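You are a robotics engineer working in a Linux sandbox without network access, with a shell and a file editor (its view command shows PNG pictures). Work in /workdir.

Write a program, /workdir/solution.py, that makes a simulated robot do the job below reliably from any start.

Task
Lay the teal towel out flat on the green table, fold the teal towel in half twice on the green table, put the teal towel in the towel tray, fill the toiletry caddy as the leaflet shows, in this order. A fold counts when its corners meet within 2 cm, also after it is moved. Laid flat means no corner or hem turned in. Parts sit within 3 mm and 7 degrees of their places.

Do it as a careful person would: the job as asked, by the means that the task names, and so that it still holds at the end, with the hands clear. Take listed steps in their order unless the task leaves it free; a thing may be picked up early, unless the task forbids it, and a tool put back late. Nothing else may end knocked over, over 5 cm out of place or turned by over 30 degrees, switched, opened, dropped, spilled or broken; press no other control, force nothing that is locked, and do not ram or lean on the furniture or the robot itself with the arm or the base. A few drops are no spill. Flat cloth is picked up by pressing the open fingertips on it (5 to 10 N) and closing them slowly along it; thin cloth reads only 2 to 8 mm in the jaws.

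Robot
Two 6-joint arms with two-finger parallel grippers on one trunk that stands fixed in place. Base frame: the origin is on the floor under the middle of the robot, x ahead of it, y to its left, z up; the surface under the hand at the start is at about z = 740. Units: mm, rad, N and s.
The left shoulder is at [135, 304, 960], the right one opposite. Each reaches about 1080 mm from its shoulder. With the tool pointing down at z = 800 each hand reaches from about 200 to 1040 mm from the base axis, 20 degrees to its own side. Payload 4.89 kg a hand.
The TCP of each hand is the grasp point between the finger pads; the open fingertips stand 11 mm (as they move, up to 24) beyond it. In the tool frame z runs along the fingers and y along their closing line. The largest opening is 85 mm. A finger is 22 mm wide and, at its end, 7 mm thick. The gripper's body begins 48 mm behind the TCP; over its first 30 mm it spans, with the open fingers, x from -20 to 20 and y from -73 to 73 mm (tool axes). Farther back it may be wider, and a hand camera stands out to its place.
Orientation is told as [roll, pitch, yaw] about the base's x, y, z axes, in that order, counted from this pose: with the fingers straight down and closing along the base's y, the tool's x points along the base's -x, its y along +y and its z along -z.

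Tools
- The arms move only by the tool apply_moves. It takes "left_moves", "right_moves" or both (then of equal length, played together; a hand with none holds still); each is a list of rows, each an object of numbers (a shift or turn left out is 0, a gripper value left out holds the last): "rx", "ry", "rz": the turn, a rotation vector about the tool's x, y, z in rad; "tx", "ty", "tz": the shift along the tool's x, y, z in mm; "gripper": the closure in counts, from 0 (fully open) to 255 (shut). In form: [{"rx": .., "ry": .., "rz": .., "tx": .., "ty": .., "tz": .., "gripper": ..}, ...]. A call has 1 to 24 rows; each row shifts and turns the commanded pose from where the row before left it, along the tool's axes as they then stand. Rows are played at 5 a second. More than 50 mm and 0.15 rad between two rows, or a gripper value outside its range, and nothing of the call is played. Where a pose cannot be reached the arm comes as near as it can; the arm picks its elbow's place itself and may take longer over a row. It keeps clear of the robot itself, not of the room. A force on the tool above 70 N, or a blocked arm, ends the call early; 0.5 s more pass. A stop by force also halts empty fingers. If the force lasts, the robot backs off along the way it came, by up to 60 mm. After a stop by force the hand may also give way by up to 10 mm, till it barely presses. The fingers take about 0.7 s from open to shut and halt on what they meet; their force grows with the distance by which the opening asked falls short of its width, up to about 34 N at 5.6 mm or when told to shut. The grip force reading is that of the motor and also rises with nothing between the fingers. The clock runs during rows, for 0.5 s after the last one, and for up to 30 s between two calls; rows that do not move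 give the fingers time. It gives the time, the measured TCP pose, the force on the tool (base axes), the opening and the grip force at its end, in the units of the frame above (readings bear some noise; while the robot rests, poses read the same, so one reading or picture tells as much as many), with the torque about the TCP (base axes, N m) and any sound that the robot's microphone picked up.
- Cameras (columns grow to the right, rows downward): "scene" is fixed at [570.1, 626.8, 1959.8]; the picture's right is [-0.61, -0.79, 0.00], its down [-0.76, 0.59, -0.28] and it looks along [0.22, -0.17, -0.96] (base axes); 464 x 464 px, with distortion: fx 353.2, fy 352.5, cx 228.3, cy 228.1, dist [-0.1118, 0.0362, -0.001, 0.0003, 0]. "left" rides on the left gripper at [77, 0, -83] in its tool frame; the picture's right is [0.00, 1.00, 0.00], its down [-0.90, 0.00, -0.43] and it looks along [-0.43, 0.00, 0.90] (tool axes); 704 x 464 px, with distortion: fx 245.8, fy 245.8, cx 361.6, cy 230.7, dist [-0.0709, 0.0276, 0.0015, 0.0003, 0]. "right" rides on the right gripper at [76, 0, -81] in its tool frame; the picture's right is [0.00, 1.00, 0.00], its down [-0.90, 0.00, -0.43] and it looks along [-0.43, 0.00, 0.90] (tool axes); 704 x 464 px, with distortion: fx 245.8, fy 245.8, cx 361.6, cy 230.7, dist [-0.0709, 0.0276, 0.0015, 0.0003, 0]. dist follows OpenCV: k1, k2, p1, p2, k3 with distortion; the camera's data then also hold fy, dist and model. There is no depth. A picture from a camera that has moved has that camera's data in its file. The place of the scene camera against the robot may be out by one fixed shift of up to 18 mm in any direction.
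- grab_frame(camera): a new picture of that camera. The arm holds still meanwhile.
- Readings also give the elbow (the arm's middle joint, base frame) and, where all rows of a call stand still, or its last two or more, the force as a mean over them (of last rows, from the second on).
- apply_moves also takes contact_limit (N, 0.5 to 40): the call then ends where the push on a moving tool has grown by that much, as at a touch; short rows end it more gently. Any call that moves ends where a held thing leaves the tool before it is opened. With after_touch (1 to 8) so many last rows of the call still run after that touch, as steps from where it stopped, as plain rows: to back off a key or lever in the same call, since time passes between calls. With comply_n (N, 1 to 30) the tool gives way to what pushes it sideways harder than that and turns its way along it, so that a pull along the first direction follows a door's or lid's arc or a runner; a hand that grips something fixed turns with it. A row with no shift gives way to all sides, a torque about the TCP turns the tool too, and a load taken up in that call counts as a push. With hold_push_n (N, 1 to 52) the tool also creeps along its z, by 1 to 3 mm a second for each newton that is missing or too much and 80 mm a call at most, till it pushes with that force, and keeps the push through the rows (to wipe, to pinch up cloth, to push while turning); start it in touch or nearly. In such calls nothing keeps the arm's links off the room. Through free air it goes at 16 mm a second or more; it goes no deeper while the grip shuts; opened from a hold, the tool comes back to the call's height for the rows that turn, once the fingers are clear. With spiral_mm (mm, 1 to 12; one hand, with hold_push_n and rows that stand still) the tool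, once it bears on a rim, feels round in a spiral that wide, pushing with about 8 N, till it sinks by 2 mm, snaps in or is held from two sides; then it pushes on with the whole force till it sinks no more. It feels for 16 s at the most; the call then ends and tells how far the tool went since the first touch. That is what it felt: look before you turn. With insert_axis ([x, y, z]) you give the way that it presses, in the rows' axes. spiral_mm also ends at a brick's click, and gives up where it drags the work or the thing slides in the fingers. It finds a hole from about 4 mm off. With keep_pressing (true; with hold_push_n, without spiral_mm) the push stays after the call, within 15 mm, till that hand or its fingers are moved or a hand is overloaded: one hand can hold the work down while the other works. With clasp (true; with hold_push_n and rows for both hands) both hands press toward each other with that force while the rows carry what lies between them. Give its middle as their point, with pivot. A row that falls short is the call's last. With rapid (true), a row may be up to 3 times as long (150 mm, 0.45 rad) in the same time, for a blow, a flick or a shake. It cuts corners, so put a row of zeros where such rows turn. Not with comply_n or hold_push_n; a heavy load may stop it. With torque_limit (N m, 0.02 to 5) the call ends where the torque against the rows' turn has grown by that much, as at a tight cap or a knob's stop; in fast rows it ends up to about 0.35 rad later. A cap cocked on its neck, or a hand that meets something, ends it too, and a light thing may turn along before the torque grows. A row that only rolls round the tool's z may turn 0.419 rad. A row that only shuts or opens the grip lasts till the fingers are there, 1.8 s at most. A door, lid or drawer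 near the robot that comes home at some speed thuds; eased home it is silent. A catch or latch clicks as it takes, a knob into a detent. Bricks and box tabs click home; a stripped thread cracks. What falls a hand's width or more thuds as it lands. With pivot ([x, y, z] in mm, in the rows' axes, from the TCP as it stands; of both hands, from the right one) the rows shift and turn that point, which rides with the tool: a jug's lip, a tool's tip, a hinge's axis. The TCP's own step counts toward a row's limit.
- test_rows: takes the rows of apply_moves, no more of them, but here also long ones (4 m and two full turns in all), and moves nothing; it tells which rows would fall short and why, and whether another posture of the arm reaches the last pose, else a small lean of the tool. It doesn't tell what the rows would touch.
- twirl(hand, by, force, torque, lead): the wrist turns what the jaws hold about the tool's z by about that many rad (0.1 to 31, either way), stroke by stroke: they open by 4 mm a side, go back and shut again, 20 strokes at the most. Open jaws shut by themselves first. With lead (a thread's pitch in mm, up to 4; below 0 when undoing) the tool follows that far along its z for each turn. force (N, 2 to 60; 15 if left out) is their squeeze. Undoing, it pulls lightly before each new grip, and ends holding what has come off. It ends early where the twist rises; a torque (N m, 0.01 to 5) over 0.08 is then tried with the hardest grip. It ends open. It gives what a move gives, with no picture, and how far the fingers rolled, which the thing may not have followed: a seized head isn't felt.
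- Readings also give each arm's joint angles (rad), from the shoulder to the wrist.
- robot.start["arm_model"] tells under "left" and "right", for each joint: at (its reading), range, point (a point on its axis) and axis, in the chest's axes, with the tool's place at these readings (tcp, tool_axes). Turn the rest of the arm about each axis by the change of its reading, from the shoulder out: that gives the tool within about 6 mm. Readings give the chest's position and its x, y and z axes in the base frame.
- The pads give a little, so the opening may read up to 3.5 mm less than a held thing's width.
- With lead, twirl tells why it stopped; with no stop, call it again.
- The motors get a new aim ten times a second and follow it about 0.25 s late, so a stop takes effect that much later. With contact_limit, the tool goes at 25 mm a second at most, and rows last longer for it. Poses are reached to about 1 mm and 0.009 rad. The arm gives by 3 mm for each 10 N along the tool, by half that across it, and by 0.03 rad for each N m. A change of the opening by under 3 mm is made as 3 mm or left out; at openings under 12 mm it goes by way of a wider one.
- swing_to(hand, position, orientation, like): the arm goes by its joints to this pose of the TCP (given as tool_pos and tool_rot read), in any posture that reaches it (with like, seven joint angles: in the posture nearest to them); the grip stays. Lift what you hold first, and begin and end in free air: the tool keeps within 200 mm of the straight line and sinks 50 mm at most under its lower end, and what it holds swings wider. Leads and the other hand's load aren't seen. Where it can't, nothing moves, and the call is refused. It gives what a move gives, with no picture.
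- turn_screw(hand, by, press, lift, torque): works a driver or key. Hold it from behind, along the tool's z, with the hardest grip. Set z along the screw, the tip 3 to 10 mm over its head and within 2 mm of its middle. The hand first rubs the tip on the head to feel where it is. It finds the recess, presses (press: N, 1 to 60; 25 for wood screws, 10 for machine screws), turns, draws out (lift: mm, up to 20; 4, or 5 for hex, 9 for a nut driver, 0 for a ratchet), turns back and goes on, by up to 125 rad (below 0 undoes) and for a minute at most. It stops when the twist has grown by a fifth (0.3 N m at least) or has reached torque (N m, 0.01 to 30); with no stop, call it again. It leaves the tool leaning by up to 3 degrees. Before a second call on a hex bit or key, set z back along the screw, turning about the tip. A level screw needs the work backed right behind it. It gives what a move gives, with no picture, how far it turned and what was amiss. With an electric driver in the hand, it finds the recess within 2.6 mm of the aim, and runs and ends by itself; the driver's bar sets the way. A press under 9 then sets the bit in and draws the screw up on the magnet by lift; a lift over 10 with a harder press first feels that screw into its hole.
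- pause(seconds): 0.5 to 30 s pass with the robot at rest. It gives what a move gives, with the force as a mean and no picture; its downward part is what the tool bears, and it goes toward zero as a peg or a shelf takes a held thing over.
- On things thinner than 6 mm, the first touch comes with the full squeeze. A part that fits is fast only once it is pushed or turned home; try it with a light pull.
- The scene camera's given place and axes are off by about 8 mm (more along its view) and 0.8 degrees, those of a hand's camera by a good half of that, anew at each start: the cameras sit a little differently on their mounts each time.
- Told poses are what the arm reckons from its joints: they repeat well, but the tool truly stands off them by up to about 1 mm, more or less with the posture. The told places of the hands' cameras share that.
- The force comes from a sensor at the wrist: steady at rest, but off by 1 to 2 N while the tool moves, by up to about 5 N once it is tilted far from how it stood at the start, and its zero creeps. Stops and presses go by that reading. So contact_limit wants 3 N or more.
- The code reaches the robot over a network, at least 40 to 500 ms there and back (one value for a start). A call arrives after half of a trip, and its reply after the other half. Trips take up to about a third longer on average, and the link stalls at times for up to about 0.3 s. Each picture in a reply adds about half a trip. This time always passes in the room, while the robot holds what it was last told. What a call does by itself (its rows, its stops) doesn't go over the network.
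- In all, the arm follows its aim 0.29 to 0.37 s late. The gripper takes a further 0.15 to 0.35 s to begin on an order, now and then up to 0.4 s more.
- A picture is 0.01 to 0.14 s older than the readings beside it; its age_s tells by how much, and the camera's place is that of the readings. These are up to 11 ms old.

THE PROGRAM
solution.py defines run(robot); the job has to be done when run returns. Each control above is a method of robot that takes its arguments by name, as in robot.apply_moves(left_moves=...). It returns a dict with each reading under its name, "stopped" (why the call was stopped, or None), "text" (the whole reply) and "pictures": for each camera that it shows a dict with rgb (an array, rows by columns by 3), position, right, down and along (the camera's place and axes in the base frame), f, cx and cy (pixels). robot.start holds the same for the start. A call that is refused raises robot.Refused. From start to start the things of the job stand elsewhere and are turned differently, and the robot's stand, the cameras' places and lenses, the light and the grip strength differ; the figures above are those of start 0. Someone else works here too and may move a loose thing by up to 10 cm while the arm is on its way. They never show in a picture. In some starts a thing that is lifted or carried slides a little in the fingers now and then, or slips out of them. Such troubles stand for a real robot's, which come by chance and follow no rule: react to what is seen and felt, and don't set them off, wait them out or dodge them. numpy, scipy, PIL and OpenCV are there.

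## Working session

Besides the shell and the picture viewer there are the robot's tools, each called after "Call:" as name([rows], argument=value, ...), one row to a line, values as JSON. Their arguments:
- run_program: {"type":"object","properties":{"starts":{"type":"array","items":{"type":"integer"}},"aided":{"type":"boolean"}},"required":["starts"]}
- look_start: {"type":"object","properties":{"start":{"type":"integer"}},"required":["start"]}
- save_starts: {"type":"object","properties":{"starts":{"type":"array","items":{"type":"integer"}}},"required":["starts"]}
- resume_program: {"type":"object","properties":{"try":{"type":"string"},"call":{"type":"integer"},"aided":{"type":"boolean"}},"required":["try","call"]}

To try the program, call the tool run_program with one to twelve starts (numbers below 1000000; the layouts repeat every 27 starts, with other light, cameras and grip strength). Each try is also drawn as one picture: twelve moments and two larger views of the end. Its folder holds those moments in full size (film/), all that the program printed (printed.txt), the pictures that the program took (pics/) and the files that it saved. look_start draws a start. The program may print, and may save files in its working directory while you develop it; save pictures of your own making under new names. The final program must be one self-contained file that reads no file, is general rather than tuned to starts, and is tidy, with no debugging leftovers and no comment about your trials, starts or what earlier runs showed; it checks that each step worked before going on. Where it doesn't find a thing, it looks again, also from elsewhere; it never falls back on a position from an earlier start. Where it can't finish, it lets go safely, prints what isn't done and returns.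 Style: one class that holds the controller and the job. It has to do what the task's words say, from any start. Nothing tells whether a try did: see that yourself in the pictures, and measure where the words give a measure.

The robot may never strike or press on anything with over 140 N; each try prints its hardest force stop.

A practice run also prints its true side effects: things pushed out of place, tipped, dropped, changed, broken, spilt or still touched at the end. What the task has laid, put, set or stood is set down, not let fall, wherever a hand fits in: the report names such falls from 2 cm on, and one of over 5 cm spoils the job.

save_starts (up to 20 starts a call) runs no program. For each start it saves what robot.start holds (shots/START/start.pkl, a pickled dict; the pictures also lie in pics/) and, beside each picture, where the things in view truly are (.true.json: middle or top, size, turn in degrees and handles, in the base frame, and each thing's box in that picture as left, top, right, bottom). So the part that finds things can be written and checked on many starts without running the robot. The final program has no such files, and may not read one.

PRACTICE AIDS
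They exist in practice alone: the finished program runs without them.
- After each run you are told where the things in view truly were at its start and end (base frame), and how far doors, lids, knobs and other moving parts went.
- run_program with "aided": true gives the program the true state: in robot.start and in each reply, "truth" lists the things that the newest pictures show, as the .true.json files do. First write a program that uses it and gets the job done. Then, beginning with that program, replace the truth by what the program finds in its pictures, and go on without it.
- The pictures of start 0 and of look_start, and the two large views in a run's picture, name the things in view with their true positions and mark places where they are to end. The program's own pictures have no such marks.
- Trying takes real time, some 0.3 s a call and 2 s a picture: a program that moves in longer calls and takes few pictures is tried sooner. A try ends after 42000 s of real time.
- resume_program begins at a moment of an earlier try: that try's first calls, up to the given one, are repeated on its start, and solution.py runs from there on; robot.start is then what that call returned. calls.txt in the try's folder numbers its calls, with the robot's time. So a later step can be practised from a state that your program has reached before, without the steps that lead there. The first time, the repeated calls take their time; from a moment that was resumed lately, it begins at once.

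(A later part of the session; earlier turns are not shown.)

```bash
cd /workdir; cat src/30_towel.py
```

```text
    # ------------------------------------------------------------ seeing the towel

    def overview(self, centre, span=420, spread=70):
        """Two pictures from above a point of the table, their long side across the table."""
        views = []
        for side in (-1, 1):
            target = self.world(centre + np.array([side * spread, 0]))
            turn = wrap(self.heading - azimuth('left', target) - .2)
            if posture('left', *self.pose('left'))[2] < turn - PI / 2 and turn > .4:
                turn -= PI
            views.append(self.look_at(target, span, turn))
        return views

    def find_edge(self):
        """Set the table's near edge exactly, from the left hand's camera."""
        for centre in ((0, 130), (0, 60), (0, 220)):
            views = self.overview(np.array(centre), 330)
            top = largest(ndimage.binary_opening(share(views, ('table', 'teal'), self.world(MAP)) > .5, iterations=2))
            edge = MAP[top.argmax(0), np.arange(MAP.shape[1])]
            edge = edge[(np.abs(edge[:, 0]) < 200) & (np.abs(edge[:, 1]) < 80)]
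            if len(edge) > 150:
                du, dv, u, v = cv2.fitLine(edge.astype(np.float32), cv2.DIST_HUBER, 0, .01, .01).ravel()
                self.origin, self.heading = self.world((0, v - u * dv / du - .7))[:2], self.heading - math.atan(dv / du)
                return
        raise RuntimeError("the table's edge was not found")

    def see_towel(self, centre, span, layers):
        """The towel's shape; also notes what else takes up room on the table."""
        self.withdraw()
        for offset in ((0, 0), (0, -60), (260, 0), (-160, 0)):
            views = self.overview(np.add(centre, offset), span)
            bare, teal = (share(views, colours, self.world(MAP, layers * LAYER - 2)) for colours in (('table', 'grey'), ('teal',)))
            other = share(views, set(PALETTE) - {'table', 'grey', 'teal'}, self.world(MAP))
            self.taken = ndimage.binary_opening((self.taken & (bare < .4)) | (other > .6), iterations=2) & (MAP[..., 1] > 8)
            shape = trace(teal > .55)
            if shape:
                return shape
        raise RuntimeError('the towel was not found')

    def corner_near(self, views, point, within, layers=1):
        """The towel's corner that lies next to a point."""
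        shape = trace(share(views, ['teal'], self.world(MAP, layers * LAYER - 2)) > .55)
        corners = [corner for corner in (shape.corners if shape else []) if norm(corner.point - point) < within]
        if not corners:
            raise RuntimeError('a corner of the towel is not where it should be')
        return min(corners, key=lambda corner: corner.flaw + norm(corner.point - point) / 6), shape

    @staticmethod
    def rectangle(shape):
        """The shape's corners nearest to those of the box around it: near and far toward -u, near and far toward u."""
        box = cv2.boxPoints(cv2.minAreaRect(shape.line.astype(np.float32)))
        box = [box[(box @ way).argmax()] for way in ((-1, -1), (-1, 1), (1, -1), (1, 1))]
        return [min(shape.corners + [Corner(point, None, 99)], key=lambda corner: norm(corner.point - point) + 40 * (corner.flaw == 99))
                for point in box]

    def is_flat(self, shape):
        a, b, c, d = corners = self.rectangle(shape)
        sides = np.array([norm(one.point - other.point) for one, other in ((a, c), (b, d), (a, b), (c, d))])
        return (max(corner.flaw for corner in corners) < 13 and shape.area > .965 * TOWEL_WIDTH * TOWEL_LENGTH
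                and np.abs(sides - np.repeat([TOWEL_WIDTH, TOWEL_LENGTH], 2)).max() < 14
                and shape.line[:, 1].min() > 2 and self.room(shape.line).min() > -6)

    @staticmethod
    def is_folded(shape, size):
        """Whether the outline is a full rectangle of this size; a layer that is out of place enlarges it."""
        sides = np.sort(cv2.minAreaRect(shape.line.astype(np.float32))[1])
        return bool(np.all(np.abs(sides - np.sort(size)) < 14)) and shape.area > .88 * sides.prod()

    # ------------------------------------------------------------ room on the table

    def room(self, points):
        """The distance from points of the table to the nearest thing on it other than the towel."""
        free = ndimage.distance_transform_edt(~self.taken) - ndimage.distance_transform_edt(self.taken)
        columns, rows = np.moveaxis(np.round((points - MAP[0, 0]) / MAP_PITCH).astype(int), -1, 0)
        return MAP_PITCH * free[rows.clip(0, len(free) - 1), columns.clip(0, len(free.T) - 1)]

    def choose_spot(self, size, nearest, farthest, merit, turns=np.linspace(-.12, .12, 9)):
        """Where to draw a cloth of some size onto the table, by free room and by merit(at).

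        The spot is its near corner toward -u and its turn; at(x, y) gives a point of the cloth for all spots.
        """
        u, v, turn = (axis.ravel() for axis in np.meshgrid(np.arange(-260, -60, 3.0), np.arange(nearest, farthest, 6.0), turns))
        corners = np.c_[u, v + size[0] * np.maximum(-turn, 0)]

        def at(x, y):
            return corners + x * unit(turn) + y * unit(turn + PI / 2)

        rim = [at(x, y) for x in (0, size[0]) for y in np.arange(size[1], -farthest, -12)]
        rim += [at(x, size[1]) for x in np.arange(0, size[0], 20)]
        room = self.room(np.array(rim)).min(0)
        best = (np.minimum(room, 24) + 6 * np.minimum(room - 7, 0) + merit(at) - 50 * np.abs(turn)).argmax()
        return np.r_[corners[best], turn[best]]

    def strain(self, hand, points, easy):
        """How far points of the table lie beyond a distance from an arm's base."""
        return np.maximum(distance(hand, self.world(points)) - easy, 0)

    def flat_spot(self):
        return self.choose_spot((TOWEL_WIDTH, TOWEL_LENGTH + 8), 28, 50, lambda at: (
            at(0, 0)[:, 1] / 30 - (self.strain('right', at(INSET, 0), 990) / 20) ** 2
            - (self.strain('left', at(TOWEL_WIDTH - INSET, 385), 1020) / 20) ** 2))

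    def fold_spot(self):
        """Where to make the first fold, so that the right hand has room to take its side edge for the second."""
        tall = np.array([self.on_table(pose) for pose, _ in self.last_seen.values() if pose[2] > self.table_z + 45] + [(0, 1e4)])

        def merit(at):
            grip = at(12, 172) - at(0, 0) * (0, 1) - (0, OVERHANG)
            gap = outside(tall - grip[:, None] + (32, 0), (110, 70)).min(1) - 15
            return 2 * np.minimum(gap, 14) - 2 * self.strain('right', grip, 972) - at(0, 0)[:, 1] / 6

        return self.choose_spot((TOWEL_WIDTH + 6, 240), 14, 15, merit)

    def lane_edge(self):
        """The least u at which cloth can be laid on the near part of the table."""
        return self.choose_spot((210, 215), 30, 31, lambda at: -at(0, 0)[:, 0] / 5, [0])[0]

    # ------------------------------------------------------------ handling cloth

    def tip(self, hand):
        """A hand's fingertips as u, v and height over the table."""
        position, axes = self.pose(hand)
        tip = position + TIP * axes[:, 2]
        return np.r_[self.on_table(tip), tip[2] - self.table_z]

    def has_cloth(self, hand):
        return 1.2 < self.opening(hand) < 20

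    def square(self, right, left, height, back=0.0, lean=.2):
        """Both hands at two points, closing across the table, or turned back from that by an angle."""
        tip = self.world(left, height)
        for more in np.arange(0, .6, .02):
            pose = aim('left', tip, self.heading + PI + back + more, azimuth('left', tip))
            if -MAX_WRIST < posture('left', *pose)[2] < 1:
                break
        return {'right': outward('right', self.world(right, height), lean, back * .94), 'left': pose}

    def withdraw(self):
        """Take the empty right hand out of the way."""
        u, v, height = self.tip('right')
        if u > -330 and not self.has_cloth('right'):
            self.move({'right': outward('right', self.world((u - 20, v), max(height, 170)), .3)},
                      {'right': outward('right', self.world((-400, 250), 280), .5)}, rest=0)

    def carry(self, *stations, **options):
        if not self.move(*stations, **options) or not all(map(self.has_cloth, stations[0])):
            raise RuntimeError('the towel slipped from the fingers')

    def pinch(self, poses, opening=35, corner=None, layers=1):
        """Pinch up cloth at poses, given by hand, whose fingertips are on the table, if a corner is still there."""
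        def lifted(height):
            return {hand: (position + (height + 11 * norm(axes[:2, 2])) * UP, axes) for hand, (position, axes) in poses.items()}

        self.move(lifted(130), opening=opening, rest=2)
        if corner is not None:
            self.corner_near([self.look()], corner, 9, layers)
        self.move(lifted(30), step=30)
        for hand in poses:
            self.move({hand: lifted(-6)[hand]}, step=5, contact_limit=4, rest=0)
        closing = [{'gripper': round(count)} for count in (*np.linspace((85 - opening) * 3, 210, 5), 255)]
        self.play({hand: closing + [{}] * 3 for hand in poses}, hold_push_n=7)
        if not all(map(self.has_cloth, poses)):
            raise RuntimeError('the fingers did not catch the towel')

    def let_go(self, hands, opening=45):
        self.set_fingers(hands, opening)
        self.shift(hands, 90 * UP, step=25, rest=0)

    def put_down(self):
        """Lay whatever cloth the hands hold along the free lane, and let go."""
        hands = [hand for hand in HANDS if self.has_cloth(hand)]
        if all(self.tip(hand)[2] < 35 for hand in hands):
            hands = []
        for hand in HANDS:
            if hand not in hands:
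                self.set_fingers([hand], 45)
                self.shift([hand], max(150 - self.tip(hand)[2], 0) * UP, step=25, rest=0)
        if hands == ['right']:
            self.park('left')
        self.withdraw()
        if hands:
            width = min(norm(self.tip('left') - self.tip('right')), 200) * (len(hands) - 1)
            u = self.flat_spot()[0] + (TOWEL_WIDTH - width) / 2
            u -= self.strain('right', (u, 140), 1030) * ('right' in hands)
            start, height = self.tip(hands[0])[1], self.tip(hands[0])[2]
            path = [self.square((u, v), (u + width, v), z) for v, z in ((start, max(height, 200)), (140, 550), (160, 400), (370, 30))]
            self.move(*({hand: station[hand] for hand in hands} for station in path), step=25)
            self.let_go(hands)

    def take_end(self, right, left):
        """Pinch up the two corners of the near end; gives the distance between the hands."""
        end = np.r_[right, bearing(left - right)]
        grips = placed(end, [(INSET, 10), (norm(left - right) - INSET, 10)])
        self.pinch(self.square(*grips, 0, -end[2], 0), corner=left)
        self.carry(self.square(*grips + (0, 25), 80, -end[2]), self.square(*grips + (0, 10), 280, -end[2]), step=35, rest=0)
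        return norm(grips[1] - grips[0]) - 1

    def drape(self, spot, width, stretch=False):
        """Hang the towel beyond the near edge and start drawing it over that edge toward a spot.

        Gives held(y, height): the hands' poses that keep it straight, y counted from the spot.
        """
        def held(y, height):
            grips = placed(spot, [(TOWEL_WIDTH - INSET - width, y + lead), (TOWEL_WIDTH - INSET, y)])
            return self.square(*grips, height, -spot[2])

        lead, edge = 0, -placed(spot, (TOWEL_WIDTH / 2, 0))[1]
        self.carry(held(edge - 60, 425), step=30, rest=2)
        if stretch:
            width = 285
            self.move({'right': held(edge - 60, 425)['right']}, step=5, contact_limit=3.5)
            width = norm(self.tip('left') - self.tip('right')) - 6
        self.carry(*(held(edge + y, height) for y, height in ((-50, 380), (-45, 260), (15, 165), (215, 105))), step=30, rest=2)
        across = np.arange(TOWEL_WIDTH - 90, TOWEL_WIDTH + 60)
        points = placed(spot, np.stack(np.meshgrid(across, edge + np.arange(25, 45, 4)), -1))
        covered = share([self.look()], ['teal'], self.world(points, 10)).mean(0) > .5
        if covered.any():
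            lead = np.clip(width * (across[covered].max() - TOWEL_WIDTH) / 200, -45, 45)
        return held

    # ------------------------------------------------------------ laying the towel flat

    def free_end(self, shape):
        """The right and the left corner of a short edge that faces the robot within reach, if there is one."""
        ends = []
        for right, left in itertools.permutations(shape.corners, 2):
            edge = left.point - right.point
            if (shape.area > .6 * TOWEL_WIDTH * TOWEL_LENGTH and -25 < norm(edge) - TOWEL_WIDTH < 15 and edge[0] > .85 * norm(edge)
                    and max(left.flaw, right.flaw) < 14 and (left.inward + right.inward)[1] > 1 and min(left.point[1], right.point[1]) > 1
                    and not self.strain('right', right.point, 1050) and not self.strain('left', left.point, 960)):
                ends.append((left.flaw + right.flaw, len(ends), (right.point, left.point)))
        return min(ends)[2] if ends else None

    def spread(self, width, stretch=False):
        """Draw the towel that both hands hold by a short edge out over the table, and let go."""
        held = self.drape(self.flat_spot(), width, stretch)
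        self.carry(held(340, 55), held(386, 12), step=25, rest=2)
        self.let_go(HANDS, 35)

    def first_grip(self, shape, depth):
        """Where to pinch up a crumpled towel: at its best corner, else far out on its rim."""
        centre, options = shape.line.mean(0), []
        for corner in shape.corners:
            lengthwise = corner.inward @ unit(self.heading - azimuth('left', self.world(corner.point)))
            options.append((corner.flaw, *corner.point + (depth + 14 * lengthwise ** 2) * corner.inward))
        options += [(100 - norm(point - centre) / 10, *point + 2 * depth * unit(bearing(centre - point))) for point in shape.line[::15]]
        for _, *point in sorted(options):
            if self.room(point) > 22 and point[1] > 20 and not self.strain('left', point, 1060):
                return point
        return centre

    def open_out(self, shape, depth):
        """Get hold of a diagonal, from it of a long edge, from that of a short edge, and lay the towel out.

        The lowest point of a hanging towel is a corner. Below two corners that are held apart, the other two
        hang free; laid on the table they can be pinched up cleanly.
        """
        self.pinch({'left': outward('left', self.world(self.first_grip(shape, depth)))})
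        u = self.lane_edge()
        hang = np.array([u + 135.0, 200])
        hang[0] -= self.strain('right', hang, 1040)
        self.carry(*({'left': outward('left', self.world(*station))} for station in (
            (self.tip('left')[:2], 110), ((shape.line.mean(0) + hang) / 2, 380), (hang, 520), (hang, 640))), step=30)
        end = np.array([u + 25, 360, -.45])
        width = self.take_diagonal(hang, end)
        self.lay_flaps(end, width, ((250, 290), (200, 230), (70, 115), (0, 65)))
        self.let_go(['right'])
        self.move({'right': outward('right', self.world(end[:2] + (-30, -240), 150), .45)}, opening=85, rest=2)
        corner, _ = self.corner_near([self.look('right')], end[:2] + (14, -235), 80)
        self.pinch({'right': outward('right', self.world(corner.point + 28 * corner.inward))})
        width = norm(self.tip('left') - self.tip('right')) - 10
        end = np.array([u + 42, 300, 0])
        self.carry(self.apart(end, width, 165, 130), self.apart(end, width, 240, 380), step=25, rest=6)
        self.lay_flaps(end, width, ((240, 295), (190, 245), (80, 165), (0, 125)))
        self.let_go(['left'])
        self.take_flap(end[:2] + (-20, -200))

    def apart(self, end, width, back, height):
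        """Both hands a width apart, some way back from a spot that the right hand is to end at."""
        return {hand: outward(hand, self.world(placed(end, (offset, -back)), height), lean)
                for hand, offset, lean in (('right', 0, .8), ('left', width, 0))}

    def lay_flaps(self, end, width, path):
        self.carry(*(self.apart(end, width, *station) for station in path), step=25)

    def take_diagonal(self, hang, end):
        """Take the lowest corner by turns till the hands hold opposite ones; gives the distance between them."""
        for holder, taker, side in (('left', 'right', 190), ('right', 'left', -190)) * 2:
            self.take_tail(taker, self.tip(holder)[:2])
            width = norm(self.tip('left') - self.tip('right')) - 8
            self.carry(self.apart(end, width, 250, 380), step=25, rest=6)
            if width > 425:
                return width
            self.carry({taker: outward(taker, self.world(hang, 640)),
                        holder: outward(holder, self.world(hang + (side, 0), 610))}, step=25)
            self.set_fingers([holder], 60)
            self.move({holder: outward(holder, self.world(hang + (1.3 * side, -100), 560), .8)})
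        raise RuntimeError('no two opposite corners were caught')

    def take_tail(self, hand, hang):
        """Clamp the lowest corner of the towel that hangs from the other hand over a point of the table."""
        toward = azimuth(hand, self.world(hang)) - .9 * (hand == 'left')
        ahead = raised(unit(toward), 0)
        aside = np.cross(UP, ahead)

        def level(tip, lean, roll=0.0):
            return {hand: outward(hand, tip, lean, roll) if hand == 'right' else aim(hand, tip, toward + PI, toward, lean)}

        sideways, heights = np.meshgrid(np.arange(-170, 171, 1.5), np.arange(40, 470, 1.5))
        curtain = self.world(hang) + heights[..., None] * UP + sideways[..., None] * aside
        for _ in range(3):
            rays = []
            for side in (-60, 60):
                self.move(level(self.world(hang, 260) - 230 * ahead + side * aside, 1.45, .2), opening=85, rest=5)
                view = self.look(hand)
                rays.append([(view['position'], tip) for tip in lowest_tips(sample(view, view['tint'], curtain)[..., 0] < -.125, curtain)])
            crossings = [crossing(*pair) for pair in itertools.product(*rays)]
            if not crossings:
                raise RuntimeError('the hanging towel was not found')
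            tail = min(crossings, key=lambda found: found[0][2] + 5 * found[1] + .5 * norm(self.on_table(found[0]) - hang))[0]
            self.move(level(tail - 80 * ahead + 32 * UP, 1.25), level(tail + 16 * ahead + 16 * UP, 1.25), step=25)
            self.set_fingers([hand], 0)
            if self.has_cloth(hand):
                return
        raise RuntimeError("the towel's lowest corner was not caught")

    def take_flap(self, expected):
        """With the left hand, take the corner that shares a short edge with the right hand's; then spread the towel."""
        corner, _ = self.corner_near(self.overview(expected + (40, -20), 300, 40), expected, 80)
        turn = bearing(corner.inward) - PI / 4
        right, left = self.tip('right')[:2], corner.point + turned((10, INSET), turn)
        self.pinch({'left': self.square(right, left, 0, PI / 2 - turn)['left']})
        width = min(norm(self.tip('left') - self.tip('right')), 225)

        def held(offset, height, back):
            return {'right': outward('right', self.world(right + offset, height), .5),
                    'left': self.square(right, right + offset + width * unit(-back), height, back)['left']}

        self.carry({'left': self.square(right, left, 90, PI / 2 - turn)['left'], 'right': self.pose('right')},
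                   held((20, -10), 200, .42 * PI), held((25, -60), 380, .2 * PI), held((20, -180), 460, 0), step=30, rest=0)
        self.spread(width, stretch=True)

    # ------------------------------------------------------------ folding

    def lower_edge(self, expected, layers):
        """The corner toward u of the edge that lies on the table, and that edge's turn, as a spot."""
        corner, shape = self.corner_near([self.look()], expected[:2], 60, layers)
        offsets = turned(shape.line - corner.point, -expected[2])
        edge = shape.line[(offsets[:, 0] < -10) & (offsets[:, 0] > -200) & (np.abs(offsets[:, 1]) < 20)]
        return np.r_[corner.point, (bearing(straight_line(edge[edge[:, 0].argsort()])[1]) + expected[2]) / 2]

    def fold_across(self, end):
        """First fold: take the near corners, draw the towel over the table's edge and bring them back onto its far end."""
        spot = self.fold_spot()
        width = self.take_end(*end)
        held = self.drape(spot, width)
        self.carry(held(285, 200), held(250, 175), held(215, 165), step=25, rest=2)
        spot = self.lower_edge(np.r_[placed(spot, (TOWEL_WIDTH, 0)), spot[2] + .02], 1)
        self.carry(*(self.square(*placed(spot, [(-13 - width, y), (-13, y)]), height, -spot[2])
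                     for y, height in ((211, 159), (137, 149), (81, 106), (48, 64), (29, 24))), step=20, rest=2)
        self.let_go(HANDS)
        return placed(spot, (-TOWEL_WIDTH / 2, TOWEL_LENGTH / 4))

    def slide(self, point, offset):
        """Press lightly on the folded towel and slide it over the table."""
        def pressing(height):
            return aim('left', self.world(point, height), self.heading + PI / 2, 0)

        self.go(*pressing(90), opening=70, rest=0)
        self.go(*pressing(30), step=25)
        self.go(*pressing(-12), step=4, contact_limit=3.5, rest=0)
        self.shift(['left'], self.world(offset) - self.world((0, 0)), step=12, hold_push_n=3, rest=2)
        self.shift(['left'], 90 * UP, step=25, rest=0)

    def sideways(self, point, height, degrees, lean):
        """The left hand pointing along a direction of the table, one finger under the other."""
        toward = self.heading - math.radians(degrees)
        axes = attitude(toward + PI / 2, lean * unit(toward))
        return {'left': (self.world(point, height) - TIP * axes[:, 2], axes)}

    def take_side(self, shape):
        """Take the side edge of the once folded towel; gives how far the left grip is from the hem.

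        A pinch would shift the loose corners against each other, so they are slid over the table's edge and clamped.
        """
        near, far, other, _ = (corner.point for corner in self.rectangle(shape))
        length = norm(far - near)
        self.slide((near + other) / 2 + (0, 65), (0, -OVERHANG - near[1]))
        far, shape = self.corner_near(self.overview(near * (1, 0) + (50, 70), 270, 30), (far[0], length - OVERHANG), 30, 2)
        side = shape.line[(np.abs(shape.line[:, 0] - far.point[0]) < 40) & (np.abs(shape.line[:, 1] - 20) < 15)].mean(0)
        spot = np.r_[far.point, bearing(far.point - side) - PI / 2]
        back = (far.point[1] + 4) / math.cos(spot[2]) + 22 * math.tan(spot[2])
        if not 12 < length - back < 36:
            raise RuntimeError('the towel did not slide as far as it should')
        grip = placed(spot, (22, -back))
        self.move(self.sideways(grip - (0, 45), 150, 85, .9), self.sideways(grip - (4, 45), 13, 85, 1.2), opening=85, rest=0)
        self.move(self.sideways(grip, 10, 85, 1.2), step=15)
        self.set_fingers(['left'], 0)
        self.pinch({'right': outward('right', self.world(placed(spot, (12, -33)), 6), .22, PI / 2 - .1)}, 40)
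        if min(map(self.opening, HANDS)) < 5:
            raise RuntimeError('the fingers caught only one layer')
        return length - back

    def fold_along(self, shape):
        """Second fold: take the side edge, turn the towel in the air, draw it over the table's edge and fold it."""
        u = self.lane_edge() + 36
        inset = self.take_side(shape)
        right = self.tip('right')[:2]
        width = norm(self.tip('left')[:2] - right) - 3

        def held(at, height, back=0.0, degrees=140, lean=.7, nearer=0):
            left = at + turned((width, -nearer), -back)
            return {'right': self.square(at, left, height, back, .3)['right'], **self.sideways(left, height, degrees, lean)}

        clear = right[0] + 75 - self.strain('right', right + (75, 0), 1045)
        self.carry(held(right + (30, 0), 70, PI / 2, 88, 1.15), step=20, rest=0)
        self.carry(held((clear, right[1]), 200, .45 * PI, 97, 1.0), held((clear, right[1] - 40), 305, .3 * PI, 120, .9),
                   held((u, -35), 295, 0, 150, .9), step=30, rest=4)
        self.carry(*(held((u, v), height) for v, height in ((-35, 220), (45, 210), (115, 190), (255, 115), (197, 108))), step=22, rest=2)
        spot = self.lower_edge(np.array([u + width + inset, 33, 0]), 2)
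        self.carry(*(held(placed(spot, (-inset - width, y)), height, -spot[2], degrees, lean, nearer) for y, height, degrees, lean, nearer in (
            (110, 104, 148, .75, 3), (72, 79, 155, .8, 7), (50, 53, 162, .85, 10), (38, 32, 165, .85, 12))), step=20, rest=2)
        self.set_fingers(['left'], 30)
        self.shift(['left'], -60 * self.pose('left')[1][:, 2] - 12 * UP, step=15, rest=0)
        self.let_go(HANDS)
        return placed(spot, (-TOWEL_LENGTH / 4, TOWEL_WIDTH / 4))

    # ------------------------------------------------------------ into the tray

    def find_tray(self):
        """The tray's middle and its turn, counted so that its short side runs about along u."""
        for centre in ((300, 210), (380, 210), (300, 120), (300, 320)):
            views = self.overview(np.array(centre), 380)
            wood = [share(views, ('board', 'wood', 'dark wood', 'orange', 'brown', 'terracotta', 'white'), self.world(MAP, height)) > .5
                    for height in (0, TRAY_HEIGHT)]
            patch = largest(ndimage.binary_opening(wood[0] & wood[1] & (MAP[..., 0] > 0) & (MAP[..., 1] > 4), iterations=3))
            if patch.any():
                middle, sides, degrees = cv2.minAreaRect(MAP[patch].astype(np.float32))
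                if norm(np.sort(sides) - TRAY_INSIDE - 12) < 20:
                    return np.array(middle), wrap(math.radians(degrees + 90 * (sides[0] > sides[1])), PI)
        raise RuntimeError('the towel tray was not found')

    def put_in_tray(self, shape):
        """Slide the folded towel's loose corners over the table's edge, clamp them and lay the towel into the tray."""
        middle, turn = self.tray = self.find_tray()
        corner = self.rectangle(shape)[2].point
        self.slide(corner + (-95, 65), (0, -42 - corner[1]))
        corner = self.corner_near(self.overview(corner * (1, 0) + (-40, 0), 240, 30), (corner[0], -42), 50, 3)[0].point
        way, grip = unit(math.radians(142)), np.array([corner[0] - 40, -13])
        self.move(self.sideways(grip - 60 * way, 140, 142, 1.2), self.sideways(grip - 80 * way, 13, 142, 1.2), opening=85)
        self.move(self.sideways(grip, 11, 142, 1.2), step=15)
        self.set_fingers(['left'], 0)
        self.carry(*(self.sideways(grip + ahead * way, height, 142, 1.2) for ahead, height in ((15, 70), (70, 160), (90, 245))), step=20)
        degrees = math.degrees(turn) + 47
        way = unit(math.radians(degrees))
        grip = middle + turned((-82, -110), turn) + 45 * way
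        self.carry(self.sideways(grip + 140 * way, 235, degrees - 13, 1.25), step=30, rest=4)
        self.carry(*(self.sideways(grip + ahead * way, height, degrees - aside, lean) for ahead, height, aside, lean in (
            (140, 175, 13, 1.25), (85, 120, 0, 1.15), (35, 65, 0, 1.05), (0, 46, 0, 1.0))), step=10, rest=2)
        self.set_fingers(['left'], 28)
        self.move(self.sideways(grip - 55 * way, 55, degrees, 1.0), self.sideways(grip - 70 * way, 140, degrees, .8), step=12)
```

```bash
cd /workdir; cat src/35_job.py src/40_caddy.py src/90_run.py
```

```text
    # ------------------------------------------------------------ the towel's part of the job

    def lies_in_tray(self, shape):
        middle, turn = self.tray
        return outside(turned(shape.line - middle, -turn), TRAY_INSIDE).max() < 6

    def do_towel(self, rounds=24):
        """Look at the towel and take the step that its state calls for, till it lies folded in the tray."""
        folds, lays, mishaps = 0, 0, 0
        for _ in range(rounds):
            shape = self.see_towel(*self.towel_view)
            self.towel_view = WHOLE_LANE
            if folds and not self.is_folded(shape, FOLDED_SIZES[folds]):
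                shape = self.see_towel(shape.line.mean(0), 420, 2 * folds)
                if not self.is_folded(shape, FOLDED_SIZES[folds]):
                    folds = 0
                    continue
            if folds == 2 and self.tray and self.lies_in_tray(shape):
                return
            end = self.free_end(shape)
            try:
                if folds == 2 and self.room(shape.line).min() > 0:
                    self.put_in_tray(shape)
                    self.towel_view = self.tray[0], 300, 5
                elif folds == 1:
                    self.towel_view, folds = (self.fold_along(shape), 260, 4), 2
                elif end and self.is_flat(shape):
                    self.towel_view, folds, lays = (self.fold_across(end), 330, 2), 1, 0
                elif end and lays < 3:
                    lays += 1
                    self.spread(self.take_end(*end))
                else:
                    folds, lays = 0, 0
                    self.open_out(shape, INSET + 6 * (mishaps % 3))
            except RuntimeError as mishap:
                print(mishap)
                mishaps += 1
                self.put_down()
        raise RuntimeError('the towel does not lie folded in its tray')

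    # ------------------------------------------------------------ finding toiletries

    def find_part(self, views, part, centre, half, in_caddy=False):
        """A loose part's top as x, y, z, yaw and whether it lies on its side; None if it is not in the views."""
        pitch = 2.0 if half > 60 else 1.0
        cells = grid(centre, half, pitch)
        free = (self.on_table(cells)[..., 1] > 0) & (self.on_table(cells)[..., 1] < 520)
        for other in self.seated:
            free &= norm(cells - self.place_of(other)) > other.top[0] / 2 + 8
        over_caddy = outside(turned(cells - self.caddy[:2], -self.caddy[3]), CADDY_SIZE) < 0
        bases = [(self.table_z + BOARD_HEIGHT, ~over_caddy), (self.table_z, ~over_caddy)]
        bases += [(self.caddy[2], over_caddy), (self.caddy[2] - POCKET_DEPTH, over_caddy)] * in_caddy
        shapes = [(part.height, part.top, False)] + [(BOTTLE_WIDTH / 2, (BOTTLE_BODY, BOTTLE_WIDTH), True)] * (part in BOTTLES)
        best = .15, None
        for (base, region), (height, size, lying) in itertools.product(bases, shapes):
            score, yaws = match(self.part_area(views, part, raised(cells, base + height), lying), size, pitch)
            score *= free & region
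            for _ in range(2):
                cell = np.unravel_index(score.argmax(), score.shape)
                if score[cell] < best[0]:
                    break
                guess = np.r_[cells[cell], base + height, yaws[cell]]
                fitted, agreement = fit_outline(views, flat_model(*outline(size)), guess, (4, 4, .15, .1), (pitch + .7, 1.5, 1),
                                                far_side=not lying)
                merit = score[cell] * agreement / (1 + ((fitted[2] - guess[2]) / 4) ** 2)
                if agreement > .4 and merit > best[0]:
                    best = merit, (np.r_[fitted[:2], guess[2], fitted[3]], lying)
                score[norm(cells - cells[cell]) < 25] = 0
        return best[1]

    @staticmethod
    def part_area(views, part, points, lying):
        """How much a level grid of points looks like the top of a part."""
        pitch = points[0, 1, 0] - points[0, 0, 0]
        if part in BOTTLES and not lying:
            shoulder = cv2.GaussianBlur(share(views, [part.colour], points - 20 * UP), (0, 0), 10 / pitch)
            return share(views, ['white'], points) * np.minimum(5 * shoulder, 1)
        area = share(views, [part.colour], points)
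        if lying or part.colour == 'terracotta':
            area = cv2.morphologyEx(area, cv2.MORPH_CLOSE, cv2.getStructuringElement(cv2.MORPH_ELLIPSE, (int(36 / pitch) | 1,) * 2))
        return area

    def place_of(self, part):
        return self.caddy[:2] + turned(part.place, self.caddy[3])

    def survey(self, attempt=0):
        """Look over the board from three sides and note where the loose parts are; later attempts look wider."""
        self.rise()
        views = [self.look_at(self.world(self.board + np.multiply(offset, 1 + attempt / 2)), 320, turn)
                 for offset, turn in (((0, -50), -1.2), ((0, 0), .3), ((-60, 20), 1.9), ((110, 0), 1.0))[:3 + (attempt > 0)]]
        self.track_caddy(views)
        self.last_seen = {}
        for part in PARTS:
            found = part not in self.seated and self.find_part(views, part, self.world(self.board)[:2], 330 + 50 * attempt, attempt > 1)
            if found:
                self.last_seen[part] = found

    def rise(self, height=150):
        climb = self.table_z + height - self.pose('left')[0][2]
        if climb > 0:
            self.shift(['left'], climb * UP, rest=0)

    def circle(self, xy, count, height=150):
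        """Pictures with the upright, open hand over one point, at evenly spread turns of the wrist."""
        self.rise(height)
        position = raised(xy, self.table_z + height)
        first = math.copysign(PI - PI / count, posture('left', *self.pose('left'))[2])
        views = []
        for turn in np.linspace(first, -first, count):
            self.go(position, attitude(posture('left', position, TOOL_DOWN)[1] + turn), opening=85, rest=2)
            views.append(self.look())
        return views

    def inspect(self, part):
        """Find a part and look at it from all round; gives its pose, whether it lies, and the views."""
        for attempt in range(5):
            if part not in self.last_seen:
                self.survey(attempt)
            if part not in self.last_seen:
                continue
            pose, _ = self.last_seen.pop(part)
            views = self.circle(pose[:2], 4 if part in BOTTLES else 3)
            found = self.find_part(views, part, pose[:2], 50, attempt > 1)
            if found:
                self.last_seen[part] = found
                if norm(found[0][:2] - pose[:2]) < 15:
                    return (*found, views)
        raise RuntimeError(f'the {part.name} was not found')

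    @staticmethod
    def label_facing(part, pose, views):
        """The bearing of the pale label on a standing bottle."""
        around = np.radians(np.arange(360))
        heights = pose[2] - part.height + np.r_[24:42:2, 12:18:2, 48:54:2]
        surface = raised(np.tile(pose[:2] + BOTTLE_WIDTH / 2 * unit(around), (len(heights), 1, 1)), heights[:, None])
        pale, weights = [], []
        for view in views:
            tint = sample(view, view['tint'], surface)[..., :2]
            pale.append(norm(tint[:9].mean(0) - tint[9:].mean(0)))
            weights.append(np.maximum(np.cos(around - bearing(view['position'] - pose[:3])) - .45, 1e-3) ** 2 * np.isfinite(pale[-1]))
        pale = (np.nan_to_num(pale) * weights).sum(0) / (np.sum(weights, 0) + 1e-9)
        beyond = np.abs(wrap(around[:, None] - around)) - LABEL_HALF_ANGLE
        return around[(-np.sign(beyond) * (np.exp(-(beyond / .15) ** 2) + .1) @ pale).argmax()]

    # ------------------------------------------------------------ handling toiletries

    def gap_to_others(self, part, points, height):
        """The least gap between points and the things other than a part that reach over a height."""
        gaps = [outside(turned(points - at[:2], -at[3]), (90, 30) if lying else other.foot or other.top).min()
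                for other, (at, lying) in self.last_seen.items() if other is not part and at[2] + 15 * lying > height]
        gaps += [norm(points - self.place_of(other)).min() - other.top[0] / 2 for other in self.seated]
        if self.caddy[2] > height:
            gaps.append(outside(turned(points - self.caddy[:2], -self.caddy[3]), CADDY_SIZE).min())
        return min(gaps + [200])

    def free_place(self, part):
        """A clear place on the near part of the table, to stand a part on."""
        places = [(u, v) for u in range(-140, 0, 20) for v in (100, 150)]
        return self.world(max(places, key=lambda place: min(
            self.room(np.array(place)), self.gap_to_others(part, self.world([place])[:, :2], 0), 100) - place[1] / 10))[:2]

    def choose_yaws(self, part, pose, facing):
        """The tool's yaw for taking a part, and its yaw against the caddy for setting it down."""
        fingers = np.array([(x, y * (part.top[0] / 2 + 16)) for x in (-11, 0, 11) for y in (-1, 1)])
        plans = []
        for pick in (pose[3] + np.array([PI / 2, -PI / 2]) if len(part.top) == 2 else np.arange(0, 2 * PI, PI / 12)):
            room = min(self.gap_to_others(part, pose[:2] + turned(fingers, pick), pose[2] - part.hold - 3), 12)
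            if facing is None:
                puts = [PI / 2, -PI / 2] + [PI / 2 - .3, PI / 2 + .3] * (len(part.top) == 1)
            else:
                puts = [pick - facing - PI / 2]
            for put in puts:
                if self.can_turn_to(pose[:2], pick) and self.can_turn_to(self.place_of(part), self.caddy[3] + put):
                    plans.append((room - abs(wrap(put - PI / 2)) - .2 * abs(wrap(self.caddy[3] + put - pick)), pick, put))
        return max(plans)[1:]

    def settle(self, point, axes, drop):
        """Bring the point that lies a drop below the TCP to a place, as nearly as the arm can."""
        for _ in range(3):
            self.go(point - drop * axes[:, 2], axes, step=20, rest=2)
            position, now = self.pose('left')
            if norm((point - position - drop * now[:, 2])[:2]) < .35:
                break

    def take(self, part, pose, yaw):
        """Grip a standing part by its top; False if it has moved meanwhile or is not held."""
        width, axes = part.top[0], attitude(yaw)
        self.go(raised(pose[:2], self.pose('left')[0][2]), axes, opening=min(width + 16, 85), rest=0)
        self.settle(pose[:3] + 14 * UP, axes, fingertip(width))
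        again, agreement = fit_outline([self.look()], flat_model(*outline(part.top)), pose, (4, 4, .1, .1), (2, 1.2), far_side=True)
        if agreement < .35 or norm(again[:2] - pose[:2]) > 2.5:
            return False
        if not self.shift(['left'], -(14 + part.hold) * UP, step=5, contact_limit=6):
            return False
        self.set_fingers(['left'], width - 5)
        return self.holds(width)

    def holds(self, width):
        return width - 4 < self.opening('left') < width + 3 and self.reading['left_gripper_force'] > 5

    def release(self, width):
        self.set_fingers(['left'], min(width + 9, 85))
        self.shift(['left'], -22 * self.pose('left')[1][:, 2], step=8, rest=0)

    def seat(self, part, axes, drop):
        """Lower a held part into its place; True if it went all the way."""
        floor = self.caddy[2] - POCKET_DEPTH + part.seat

        def short():
            return self.pose('left')[0][2] - drop - floor > 4

        self.settle(raised(self.place_of(part), floor + 16), axes, drop)
        self.shift(['left'], -18 * UP, step=2, contact_limit=4)
        if short() and self.holds(part.top[0]):
            self.play({'left': [{}] * 3}, hold_push_n=8, spiral_mm=4)
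        return not short()

    def put_in(self, part):
        """One try at moving a part to its place in the caddy; what does not go in is stood on the table."""
        pose, lying, views = self.inspect(part)
        if lying:
            return self.stand_up(part, pose, views)
        width = part.top[0]
        pick, put = self.choose_yaws(part, pose, self.label_facing(part, pose, views) if part in BOTTLES else None)
        del self.last_seen[part]
        if not self.take(part, pose, pick):
            return self.release(width + 7)
        drop = self.pose('left')[0][2] - pose[2] + part.height
        height = self.table_z + 106 + drop
        self.go(raised(pose[:2], height), attitude(pick), step=25, rest=0)
        for offset in ((0, 0), (0, -30)):
            if not self.holds(width):
                break
            self.go(raised(self.place_of(part) + turned(offset, self.caddy[3]), height), attitude(self.caddy[3] + put), step=30, rest=2)
            if self.track_caddy([self.look(load=part)]) and self.holds(width):
                self.go(raised(self.place_of(part), height), attitude(self.caddy[3] + put), rest=0)
                if self.seat(part, attitude(self.caddy[3] + put), drop):
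                    self.seated.add(part)
                    return self.release(width)
                self.rise(height - self.table_z)
        if self.holds(width):
            self.set_down(self.free_place(part), self.pose('left')[1], drop * UP)
        self.release(width + 7)

    def set_down(self, xy, axes, over_foot):
        """Stand the held part on the table; over_foot leads from its foot to the TCP."""
        position = raised(xy, self.table_z) + over_foot
        self.move({'left': (position + 110 * UP, axes)}, {'left': (position + 14 * UP, axes)}, step=25)
        self.shift(['left'], -20 * UP, step=2, contact_limit=3.5)

    def stand_up(self, part, pose, views):
        """Take a lying bottle across its body and stand it on the table, the hand level and beyond the table's edge."""
        del self.last_seen[part]
        ends = [grid(pose[:2] + side * (BOTTLE_BODY / 2 + 8) * unit(pose[3]), 5, 1) for side in (1, -1)]
        cap = pose[3] + PI * np.argmax([share(views, ['white'], raised(end, pose[2] + 5)).mean() for end in ends])
        cap += next(aside for aside in (0, .1, -.1, .2, -.2, .3, -.3) if self.can_turn_to(pose[:2], cap + aside + PI))
        axes = attitude(cap + PI, -.15 * unit(cap))
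        middle = pose[:3] + raised(8 * unit(cap), 0)
        self.go(middle - 110 * axes[:, 2], axes, opening=56, rest=0)
        self.go(middle - 50 * axes[:, 2], axes)
        if self.go(middle - 14 * axes[:, 2], axes, step=5, contact_limit=6):
            self.set_fingers(['left'], BOTTLE_WIDTH - 5)
            self.rise(170)
        if not self.holds(BOTTLE_WIDTH):
            return self.release(47)
        place, toward = self.free_place(part), self.heading - PI / 2
        self.go(raised(place, self.table_z + 170), attitude(toward + PI), step=30, rest=0)
        axes = attitude(toward + PI, (PI / 2 - .15) * unit(toward))
        self.set_down(place, axes, (BOTTLE_BODY / 2 + 8) * UP - 14 * axes[:, 2])
        self.release(47)
        self.move({'left': (raised(place - 60 * unit(toward), self.table_z + 130), axes)},
                  {'left': (raised(place, self.table_z + 170), attitude(toward + PI))}, step=25, rest=0)
        self.last_seen[part] = np.r_[place, self.table_z + part.height, 0], False

    # ------------------------------------------------------------ the caddy's part of the job

    def misplaced(self):
        """The parts that are not to be seen in their places; the pot is judged by its lid."""
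        views = self.circle(self.caddy[:2], 4, 190)
        self.track_caddy(views)
        wrong = set()
        for part in self.seated:
            expected = np.r_[self.place_of(part), self.caddy[2] - POCKET_DEPTH + part.seat + part.height, self.caddy[3]]
            fitted, agreement = fit_outline(views, flat_model(*outline(part.top)), expected, (4, 4, 1, .1), (2, 1.2), far_side=True)
            covered = any(other.place == part.place and other.seat > part.seat for other in self.seated)
            if not covered and (agreement < .3 or norm(fitted[:2] - expected[:2]) > 4 or abs(fitted[2] - expected[2]) > 5):
                wrong.add(part)
        return wrong

    def do_caddy(self):
        """Put the parts in, in the leaflet's order, till all are seen in their places."""
        self.park('right')
        self.survey()
        for _ in range(3):
            for part in PARTS:
                for _ in range(5):
                    if part not in self.seated:
                        self.put_in(part)
                if part not in self.seated:
                    raise RuntimeError(f'the {part.name} did not go into its place')
            self.seated -= self.misplaced()
            if len(self.seated) == len(PARTS):
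                return
        raise RuntimeError('not all toiletries are in their places')

    # ------------------------------------------------------------ the whole job

    def get_bearings(self):
        self.board = self.table_patch(self.find_table(), -1)
        self.calibrate(self.board)
        self.find_edge()
        self.survey()

    def clear_away(self):
        """Set down what the hands still hold and take them back."""
        if self.heading is not None and any(map(self.has_cloth, HANDS)):
            self.put_down()
        elif self.reading['left_gripper_force'] > 5 and self.opening('left') < 62:
            self.shift(['left'], (self.table_z - self.pose('left')[0][2]) * UP, step=5, contact_limit=4)
            self.release(self.opening('left'))
        for hand in HANDS:
            self.park(hand)

    def work(self):
        steps = [('finding the table and the caddy', self.get_bearings),
                 ('laying out, folding and putting away the towel', self.do_towel),
                 ('filling the caddy', self.do_caddy)]
        try:
            while steps:
                steps[0][1]()
                steps.pop(0)
        except (RuntimeError, ValueError, self.robot.Refused) as failure:
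            print(f'Stopped: {failure}. Not done:', '; '.join(name for name, _ in steps))
        self.clear_away()


def run(robot):
    Housekeeper(robot).work()
```

```bash
cd /workdir; cat dev/tail1.py dev/tail2.py dev/r4.py dev/build.sh dev/mk.py; ls runs | tail -20; ls runs/029_start16 | head -30
```

```text
# ======================= dev harness
import builtins
def print(*a):
    with open('log.txt','a') as f: builtins.print(*a,file=f)
    if str(a[0]).startswith(('RESULT','FAILED')): builtins.print(*a)
np.set_printoptions(precision=1,suppress=True,linewidth=200)
NAMES=dict(zip([p.name for p in PARTS],['shampoo bottle','conditioner bottle','shower gel bottle','body lotion bottle','lip balm tin','cotton bud pot','soap dish','pot lid','lavender soap']))
class Spy:
    def __init__(s,r): s.r=r; s.start=r.start; s.truth={t['name']:t for t in r.start.get('truth') or []}; s.Refused=r.Refused; s.n=0; s.pics=0; s.time=0
    def __getattr__(s,name):
        def call(**kw):
            r=getattr(s.r,name)(**kw); s.n+=1; s.time=r.get('time',s.time)
            for t in r.get('truth') or []: s.truth[t['name']]=t
            if 'left_tool_pos' in r:
                extra=[l for l in r['text'].split('chest axes')[-1].split('\n')[1:] if l and 'changed by as much' not in l]
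                if extra or r['stopped']: print('    #%d'%s.n,str(r['stopped'])[:70],'|',' | '.join(extra)[:260])
            return r
        return call
_fit=fit_outline; LASTFIT=[None]
def fit_outline(*a,**k):
    r=_fit(*a,**k); LASTFIT[0]=r; return r
class Dev(Housekeeper):
    def T(s,n): return s.robot.truth.get(NAMES.get(n,n))
    def say(s,*a): print('#%d t%d'%(s.robot.n,s.robot.time),*a)
    def inspect(s,part):
        r=super().inspect(part); t=s.T(part.name)
        s.say('inspect',part.name,r[0],'lying' if r[1] else '', (np.r_[r[0][:2]-t['centre'][:2],r[0][2]-t['foot_top_z'][1]],t['yaw'],t['tilt']) if t else ''); return r
    def take(s,part,pose,yaw):
        r=super().take(part,pose,yaw); s.say(' take',r,'check',LASTFIT[0][0][:2]-pose[:2],'%.2f'%LASTFIT[0][1],'at',s.pose('left')[0]-pose[:3],'open',s.opening('left'),s.reading['left_gripper_force']); return r
    def settle(s,point,axes,drop):
        n=s.robot.n; super().settle(point,axes,drop); p,R=s.pose('left'); s.say('  settle',s.robot.n-n,point-p-drop*R[:,2])
    def track_caddy(s,views):
        old=s.caddy.copy(); r=super().track_caddy(views); s.say('  caddy',r,'%.2f'%LASTFIT[0][1],(s.caddy-old)*[1,1,1,57.3]); return r
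    def seat(s,part,axes,drop):
        r=super().seat(part,axes,drop); p,R=s.pose('left')
        s.say(' seat',r,'foot over caddy top %.1f'%(p[2]-drop-s.caddy[2]),'xy',(p+drop*R[:,2])[:2]-s.place_of(part),'F',s.reading['left_force'],'open',s.opening('left')); return r
    def report(s):
        c=s.T('toiletry caddy')
        if not c: return
        a=math.radians(c['yaw']); print('caddy',c['centre'],c['yaw'],c['tilt'])
        for p in PARTS:
            t=s.T(p.name); print('  %-15s'%p.name,turned(np.subtract(t['centre'][:2],c['centre'][:2]),-a)-p.place,t['foot_top_z'],'yaw',wrap(t['yaw']-c['yaw'],360),'tilt',t['tilt'])
def fmt(a): return '('+','.join('%d'%round(x) for x in np.ravel(a))+')'
class DevT(Dev):
    def tw(s,tag):
        t=s.T('teal towel')
        if not t: return s.say(tag)
        K=np.array(t['own_corners']); Q=np.c_[s.on_table(K),K[:,2]-740]
        s.say(tag,' '.join(fmt(q) for q in Q),'open',t['lies_open'],'top',int(t['top_z']-740))
        return Q
    def see_towel(s,*a,**k):
        r=super().see_towel(*a,**k); s.tw('SEE'); print('      area %.3f'%(r.area/295/410),'box',fmt(np.sort(cv2.minAreaRect(r.line.astype(np.float32))[1])),'room %d'%s.room(r.line).min(),' '.join(fmt(c.point)+'f%.0f'%c.flaw for c in r.corners)); return r
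    def corner_near(s,views,point,*a):
        try: r=super().corner_near(views,point,*a)
        finally: s.tw('NEAR '+fmt(point))
        print('      found',r[0].point,'f%.0f'%r[0].flaw); return r
    def pinch(s,poses,*a,**k):
        try: super().pinch(poses,*a,**k)
        finally: s.say('pinch',*[h[0]+fmt(s.tip(h))+' o%.1f'%s.opening(h) for h in poses])
    def carry(s,*st,**k):
        try: super().carry(*st,**k)
        finally:
            e={h:s.pose(h)[0]-st[-1][h][0] for h in st[-1]}
            s.tw(' carry '+' '.join(h[0]+fmt(s.tip(h))+(' OFF'+fmt(e[h]) if norm(e[h])>6 else '')+(' F%d'%norm(s.reading[h+'_force']) if norm(s.reading[h+'_force'])>6 else '') for h in st[0])+' |')
    def take_tail(s,h,hang):
        try: super().take_tail(h,hang)
        finally: s.tw('tail %s %s o%.1f |'%(h,fmt(s.tip(h)),s.opening(h)))
    def slide(s,*a):
        s.tw(' preslide'); super().slide(*a); s.tw(' slid')
    def lower_edge(s,*a):
        r=super().lower_edge(*a); s.say('  lower',r*[1,1,57.3]); return r
    def take_side(s,*a):
        r=super().take_side(*a); s.tw(' side inset %.0f l%s o%.1f'%(r,fmt(s.tip('left')),s.opening('left'))); return r
    def label_facing(s,part,pose,views):
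        r=super().label_facing(part,pose,views); t=s.T(part.name); s.say('  label err',t and '%.0f'%wrap(math.degrees(r)+90-t['yaw'],360)); return r
    def misplaced(s):
        r=super().misplaced(); print('RESULT misplaced',[p.name for p in r],'t%d'%s.robot.time); s.report(); return r
    def let_go(s,*a):
        super().let_go(*a); s.tw(' letgo')
    def flat_spot(s):
        r=super().flat_spot(); s.say('  flatspot',r*[1,1,57.3]); return r
    def fold_spot(s):
        r=super().fold_spot(); s.say('  foldspot',r*[1,1,57.3]); return r
    def find_tray(s):
        r=super().find_tray(); t=s.T('towel tray inside'); s.say('tray',r[0],'%.1f'%math.degrees(r[1]),t and (s.on_table(np.array(t['top'])),wrap(math.degrees(s.heading)-t['yaw'],180))); return r
    def gap(s,tag,pairs):
        Q=s.tw(tag)
        if Q is None: return
        if pairs==1:
            m=min(([(0,1),(3,2)],[(0,3),(1,2)]),key=lambda m:sum(norm(Q[i,:2]-Q[j,:2]) for i,j in m))
            out=sorted((Q[i,0],(Q[i]-Q[j])[:2]*np.sign(Q[i,2]-Q[j,2])) for i,j in m)
            print('RESULT',tag,'top-bottom',[o[1].round() .tolist() for o in out])
        else:
            Q=Q[Q[:,2].argsort()]; print('RESULT',tag,'max %.0f'%max(norm(a[:2]-b[:2]) for a in Q for b in Q),' '.join(fmt(q-Q[0]) for q in Q[1:]))
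    def drape(s,*a):
        h=super().drape(*a); s.say('  drape',{n:np.round(c.cell_contents,1).tolist() for n,c in zip(h.__code__.co_freevars,h.__closure__) if n in('lead','width')}); return h
    def is_flat(s,shape):
        r=super().is_flat(shape)
        if r: print('RESULT flat t%d'%s.robot.time)
        return r
    def is_folded(s,shape,size):
        r=super().is_folded(shape,size); s.gap('fold%d %s box%s t%d'%(1+(size[0]<250),r,fmt(np.sort(cv2.minAreaRect(shape.line.astype(np.float32))[1])),s.robot.time),1+(size[0]<250)); return r
    def setup(k):
        v=k.find_table(); k.board=k.table_patch(v,-1); k.calibrate(k.board); k.find_edge()
        t=k.T('green table'); k.say('table',k.on_table(np.array(t['top'])),'%.2f'%math.degrees(k.heading),'z %.1f'%k.table_z)
        k.survey(); k.say('parts',len(k.last_seen))
def run(robot):
    k=DevT(Spy(robot)); k.setup()
    try:
        if any(abs(sum(robot.start['left_tool_pos'])-c)<.4 for c in [1984.6, 1826.3, 2145.9, 1995.2, 1858.9]):
            sh=k.see_towel(*WHOLE_LANE); k.taken|=cv2.fillPoly(np.zeros(k.taken.shape,np.uint8),[((sh.line-MAP[0,0])/MAP_PITCH).astype(np.int32)],1)>0
            k.do_caddy()
        else: k.do_towel(6)
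        print('RESULT done t%d'%k.robot.time)
    except RuntimeError as e: print('FAILED',e)
#!/bin/bash
cd /workdir; cat src/[0-8]*.py dev/tail1.py dev/tail2.py dev/$1.py > solution.py; python3 -m py_compile solution.py; python3 -m pyflakes solution.py 2>/dev/null
import sys,pickle
key=lambda n: round(sum(pickle.load(open(f'/workdir/shots/{n}/start.pkl','rb'))['left_tool_pos']),1)
caddy=[key(n) for n in sys.argv[2:]]
open('/workdir/dev/r4.py','w').write(f'''def run(robot):
    k=DevT(Spy(robot)); k.setup()
    try:
        if any(abs(sum(robot.start['left_tool_pos'])-c)<.4 for c in {caddy}):
            sh=k.see_towel(*WHOLE_LANE); k.taken|=cv2.fillPoly(np.zeros(k.taken.shape,np.uint8),[((sh.line-MAP[0,0])/MAP_PITCH).astype(np.int32)],1)>0
            k.do_caddy()
        else: k.do_towel({sys.argv[1]})
        print('RESULT done t%d'%k.robot.time)
    except RuntimeError as e: print('FAILED',e)
''')
print(caddy)
024_start2
024_start5
027_start1
027_start12
027_start13
027_start2
027_start22
027_start5
028_start0
029_start1
029_start12
029_start13
029_start15
029_start16
029_start2
029_start20
029_start22
029_start26
029_start5
029_start9
calls.txt
film
film.png
log.txt
pics
printed.txt
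solution.py
```

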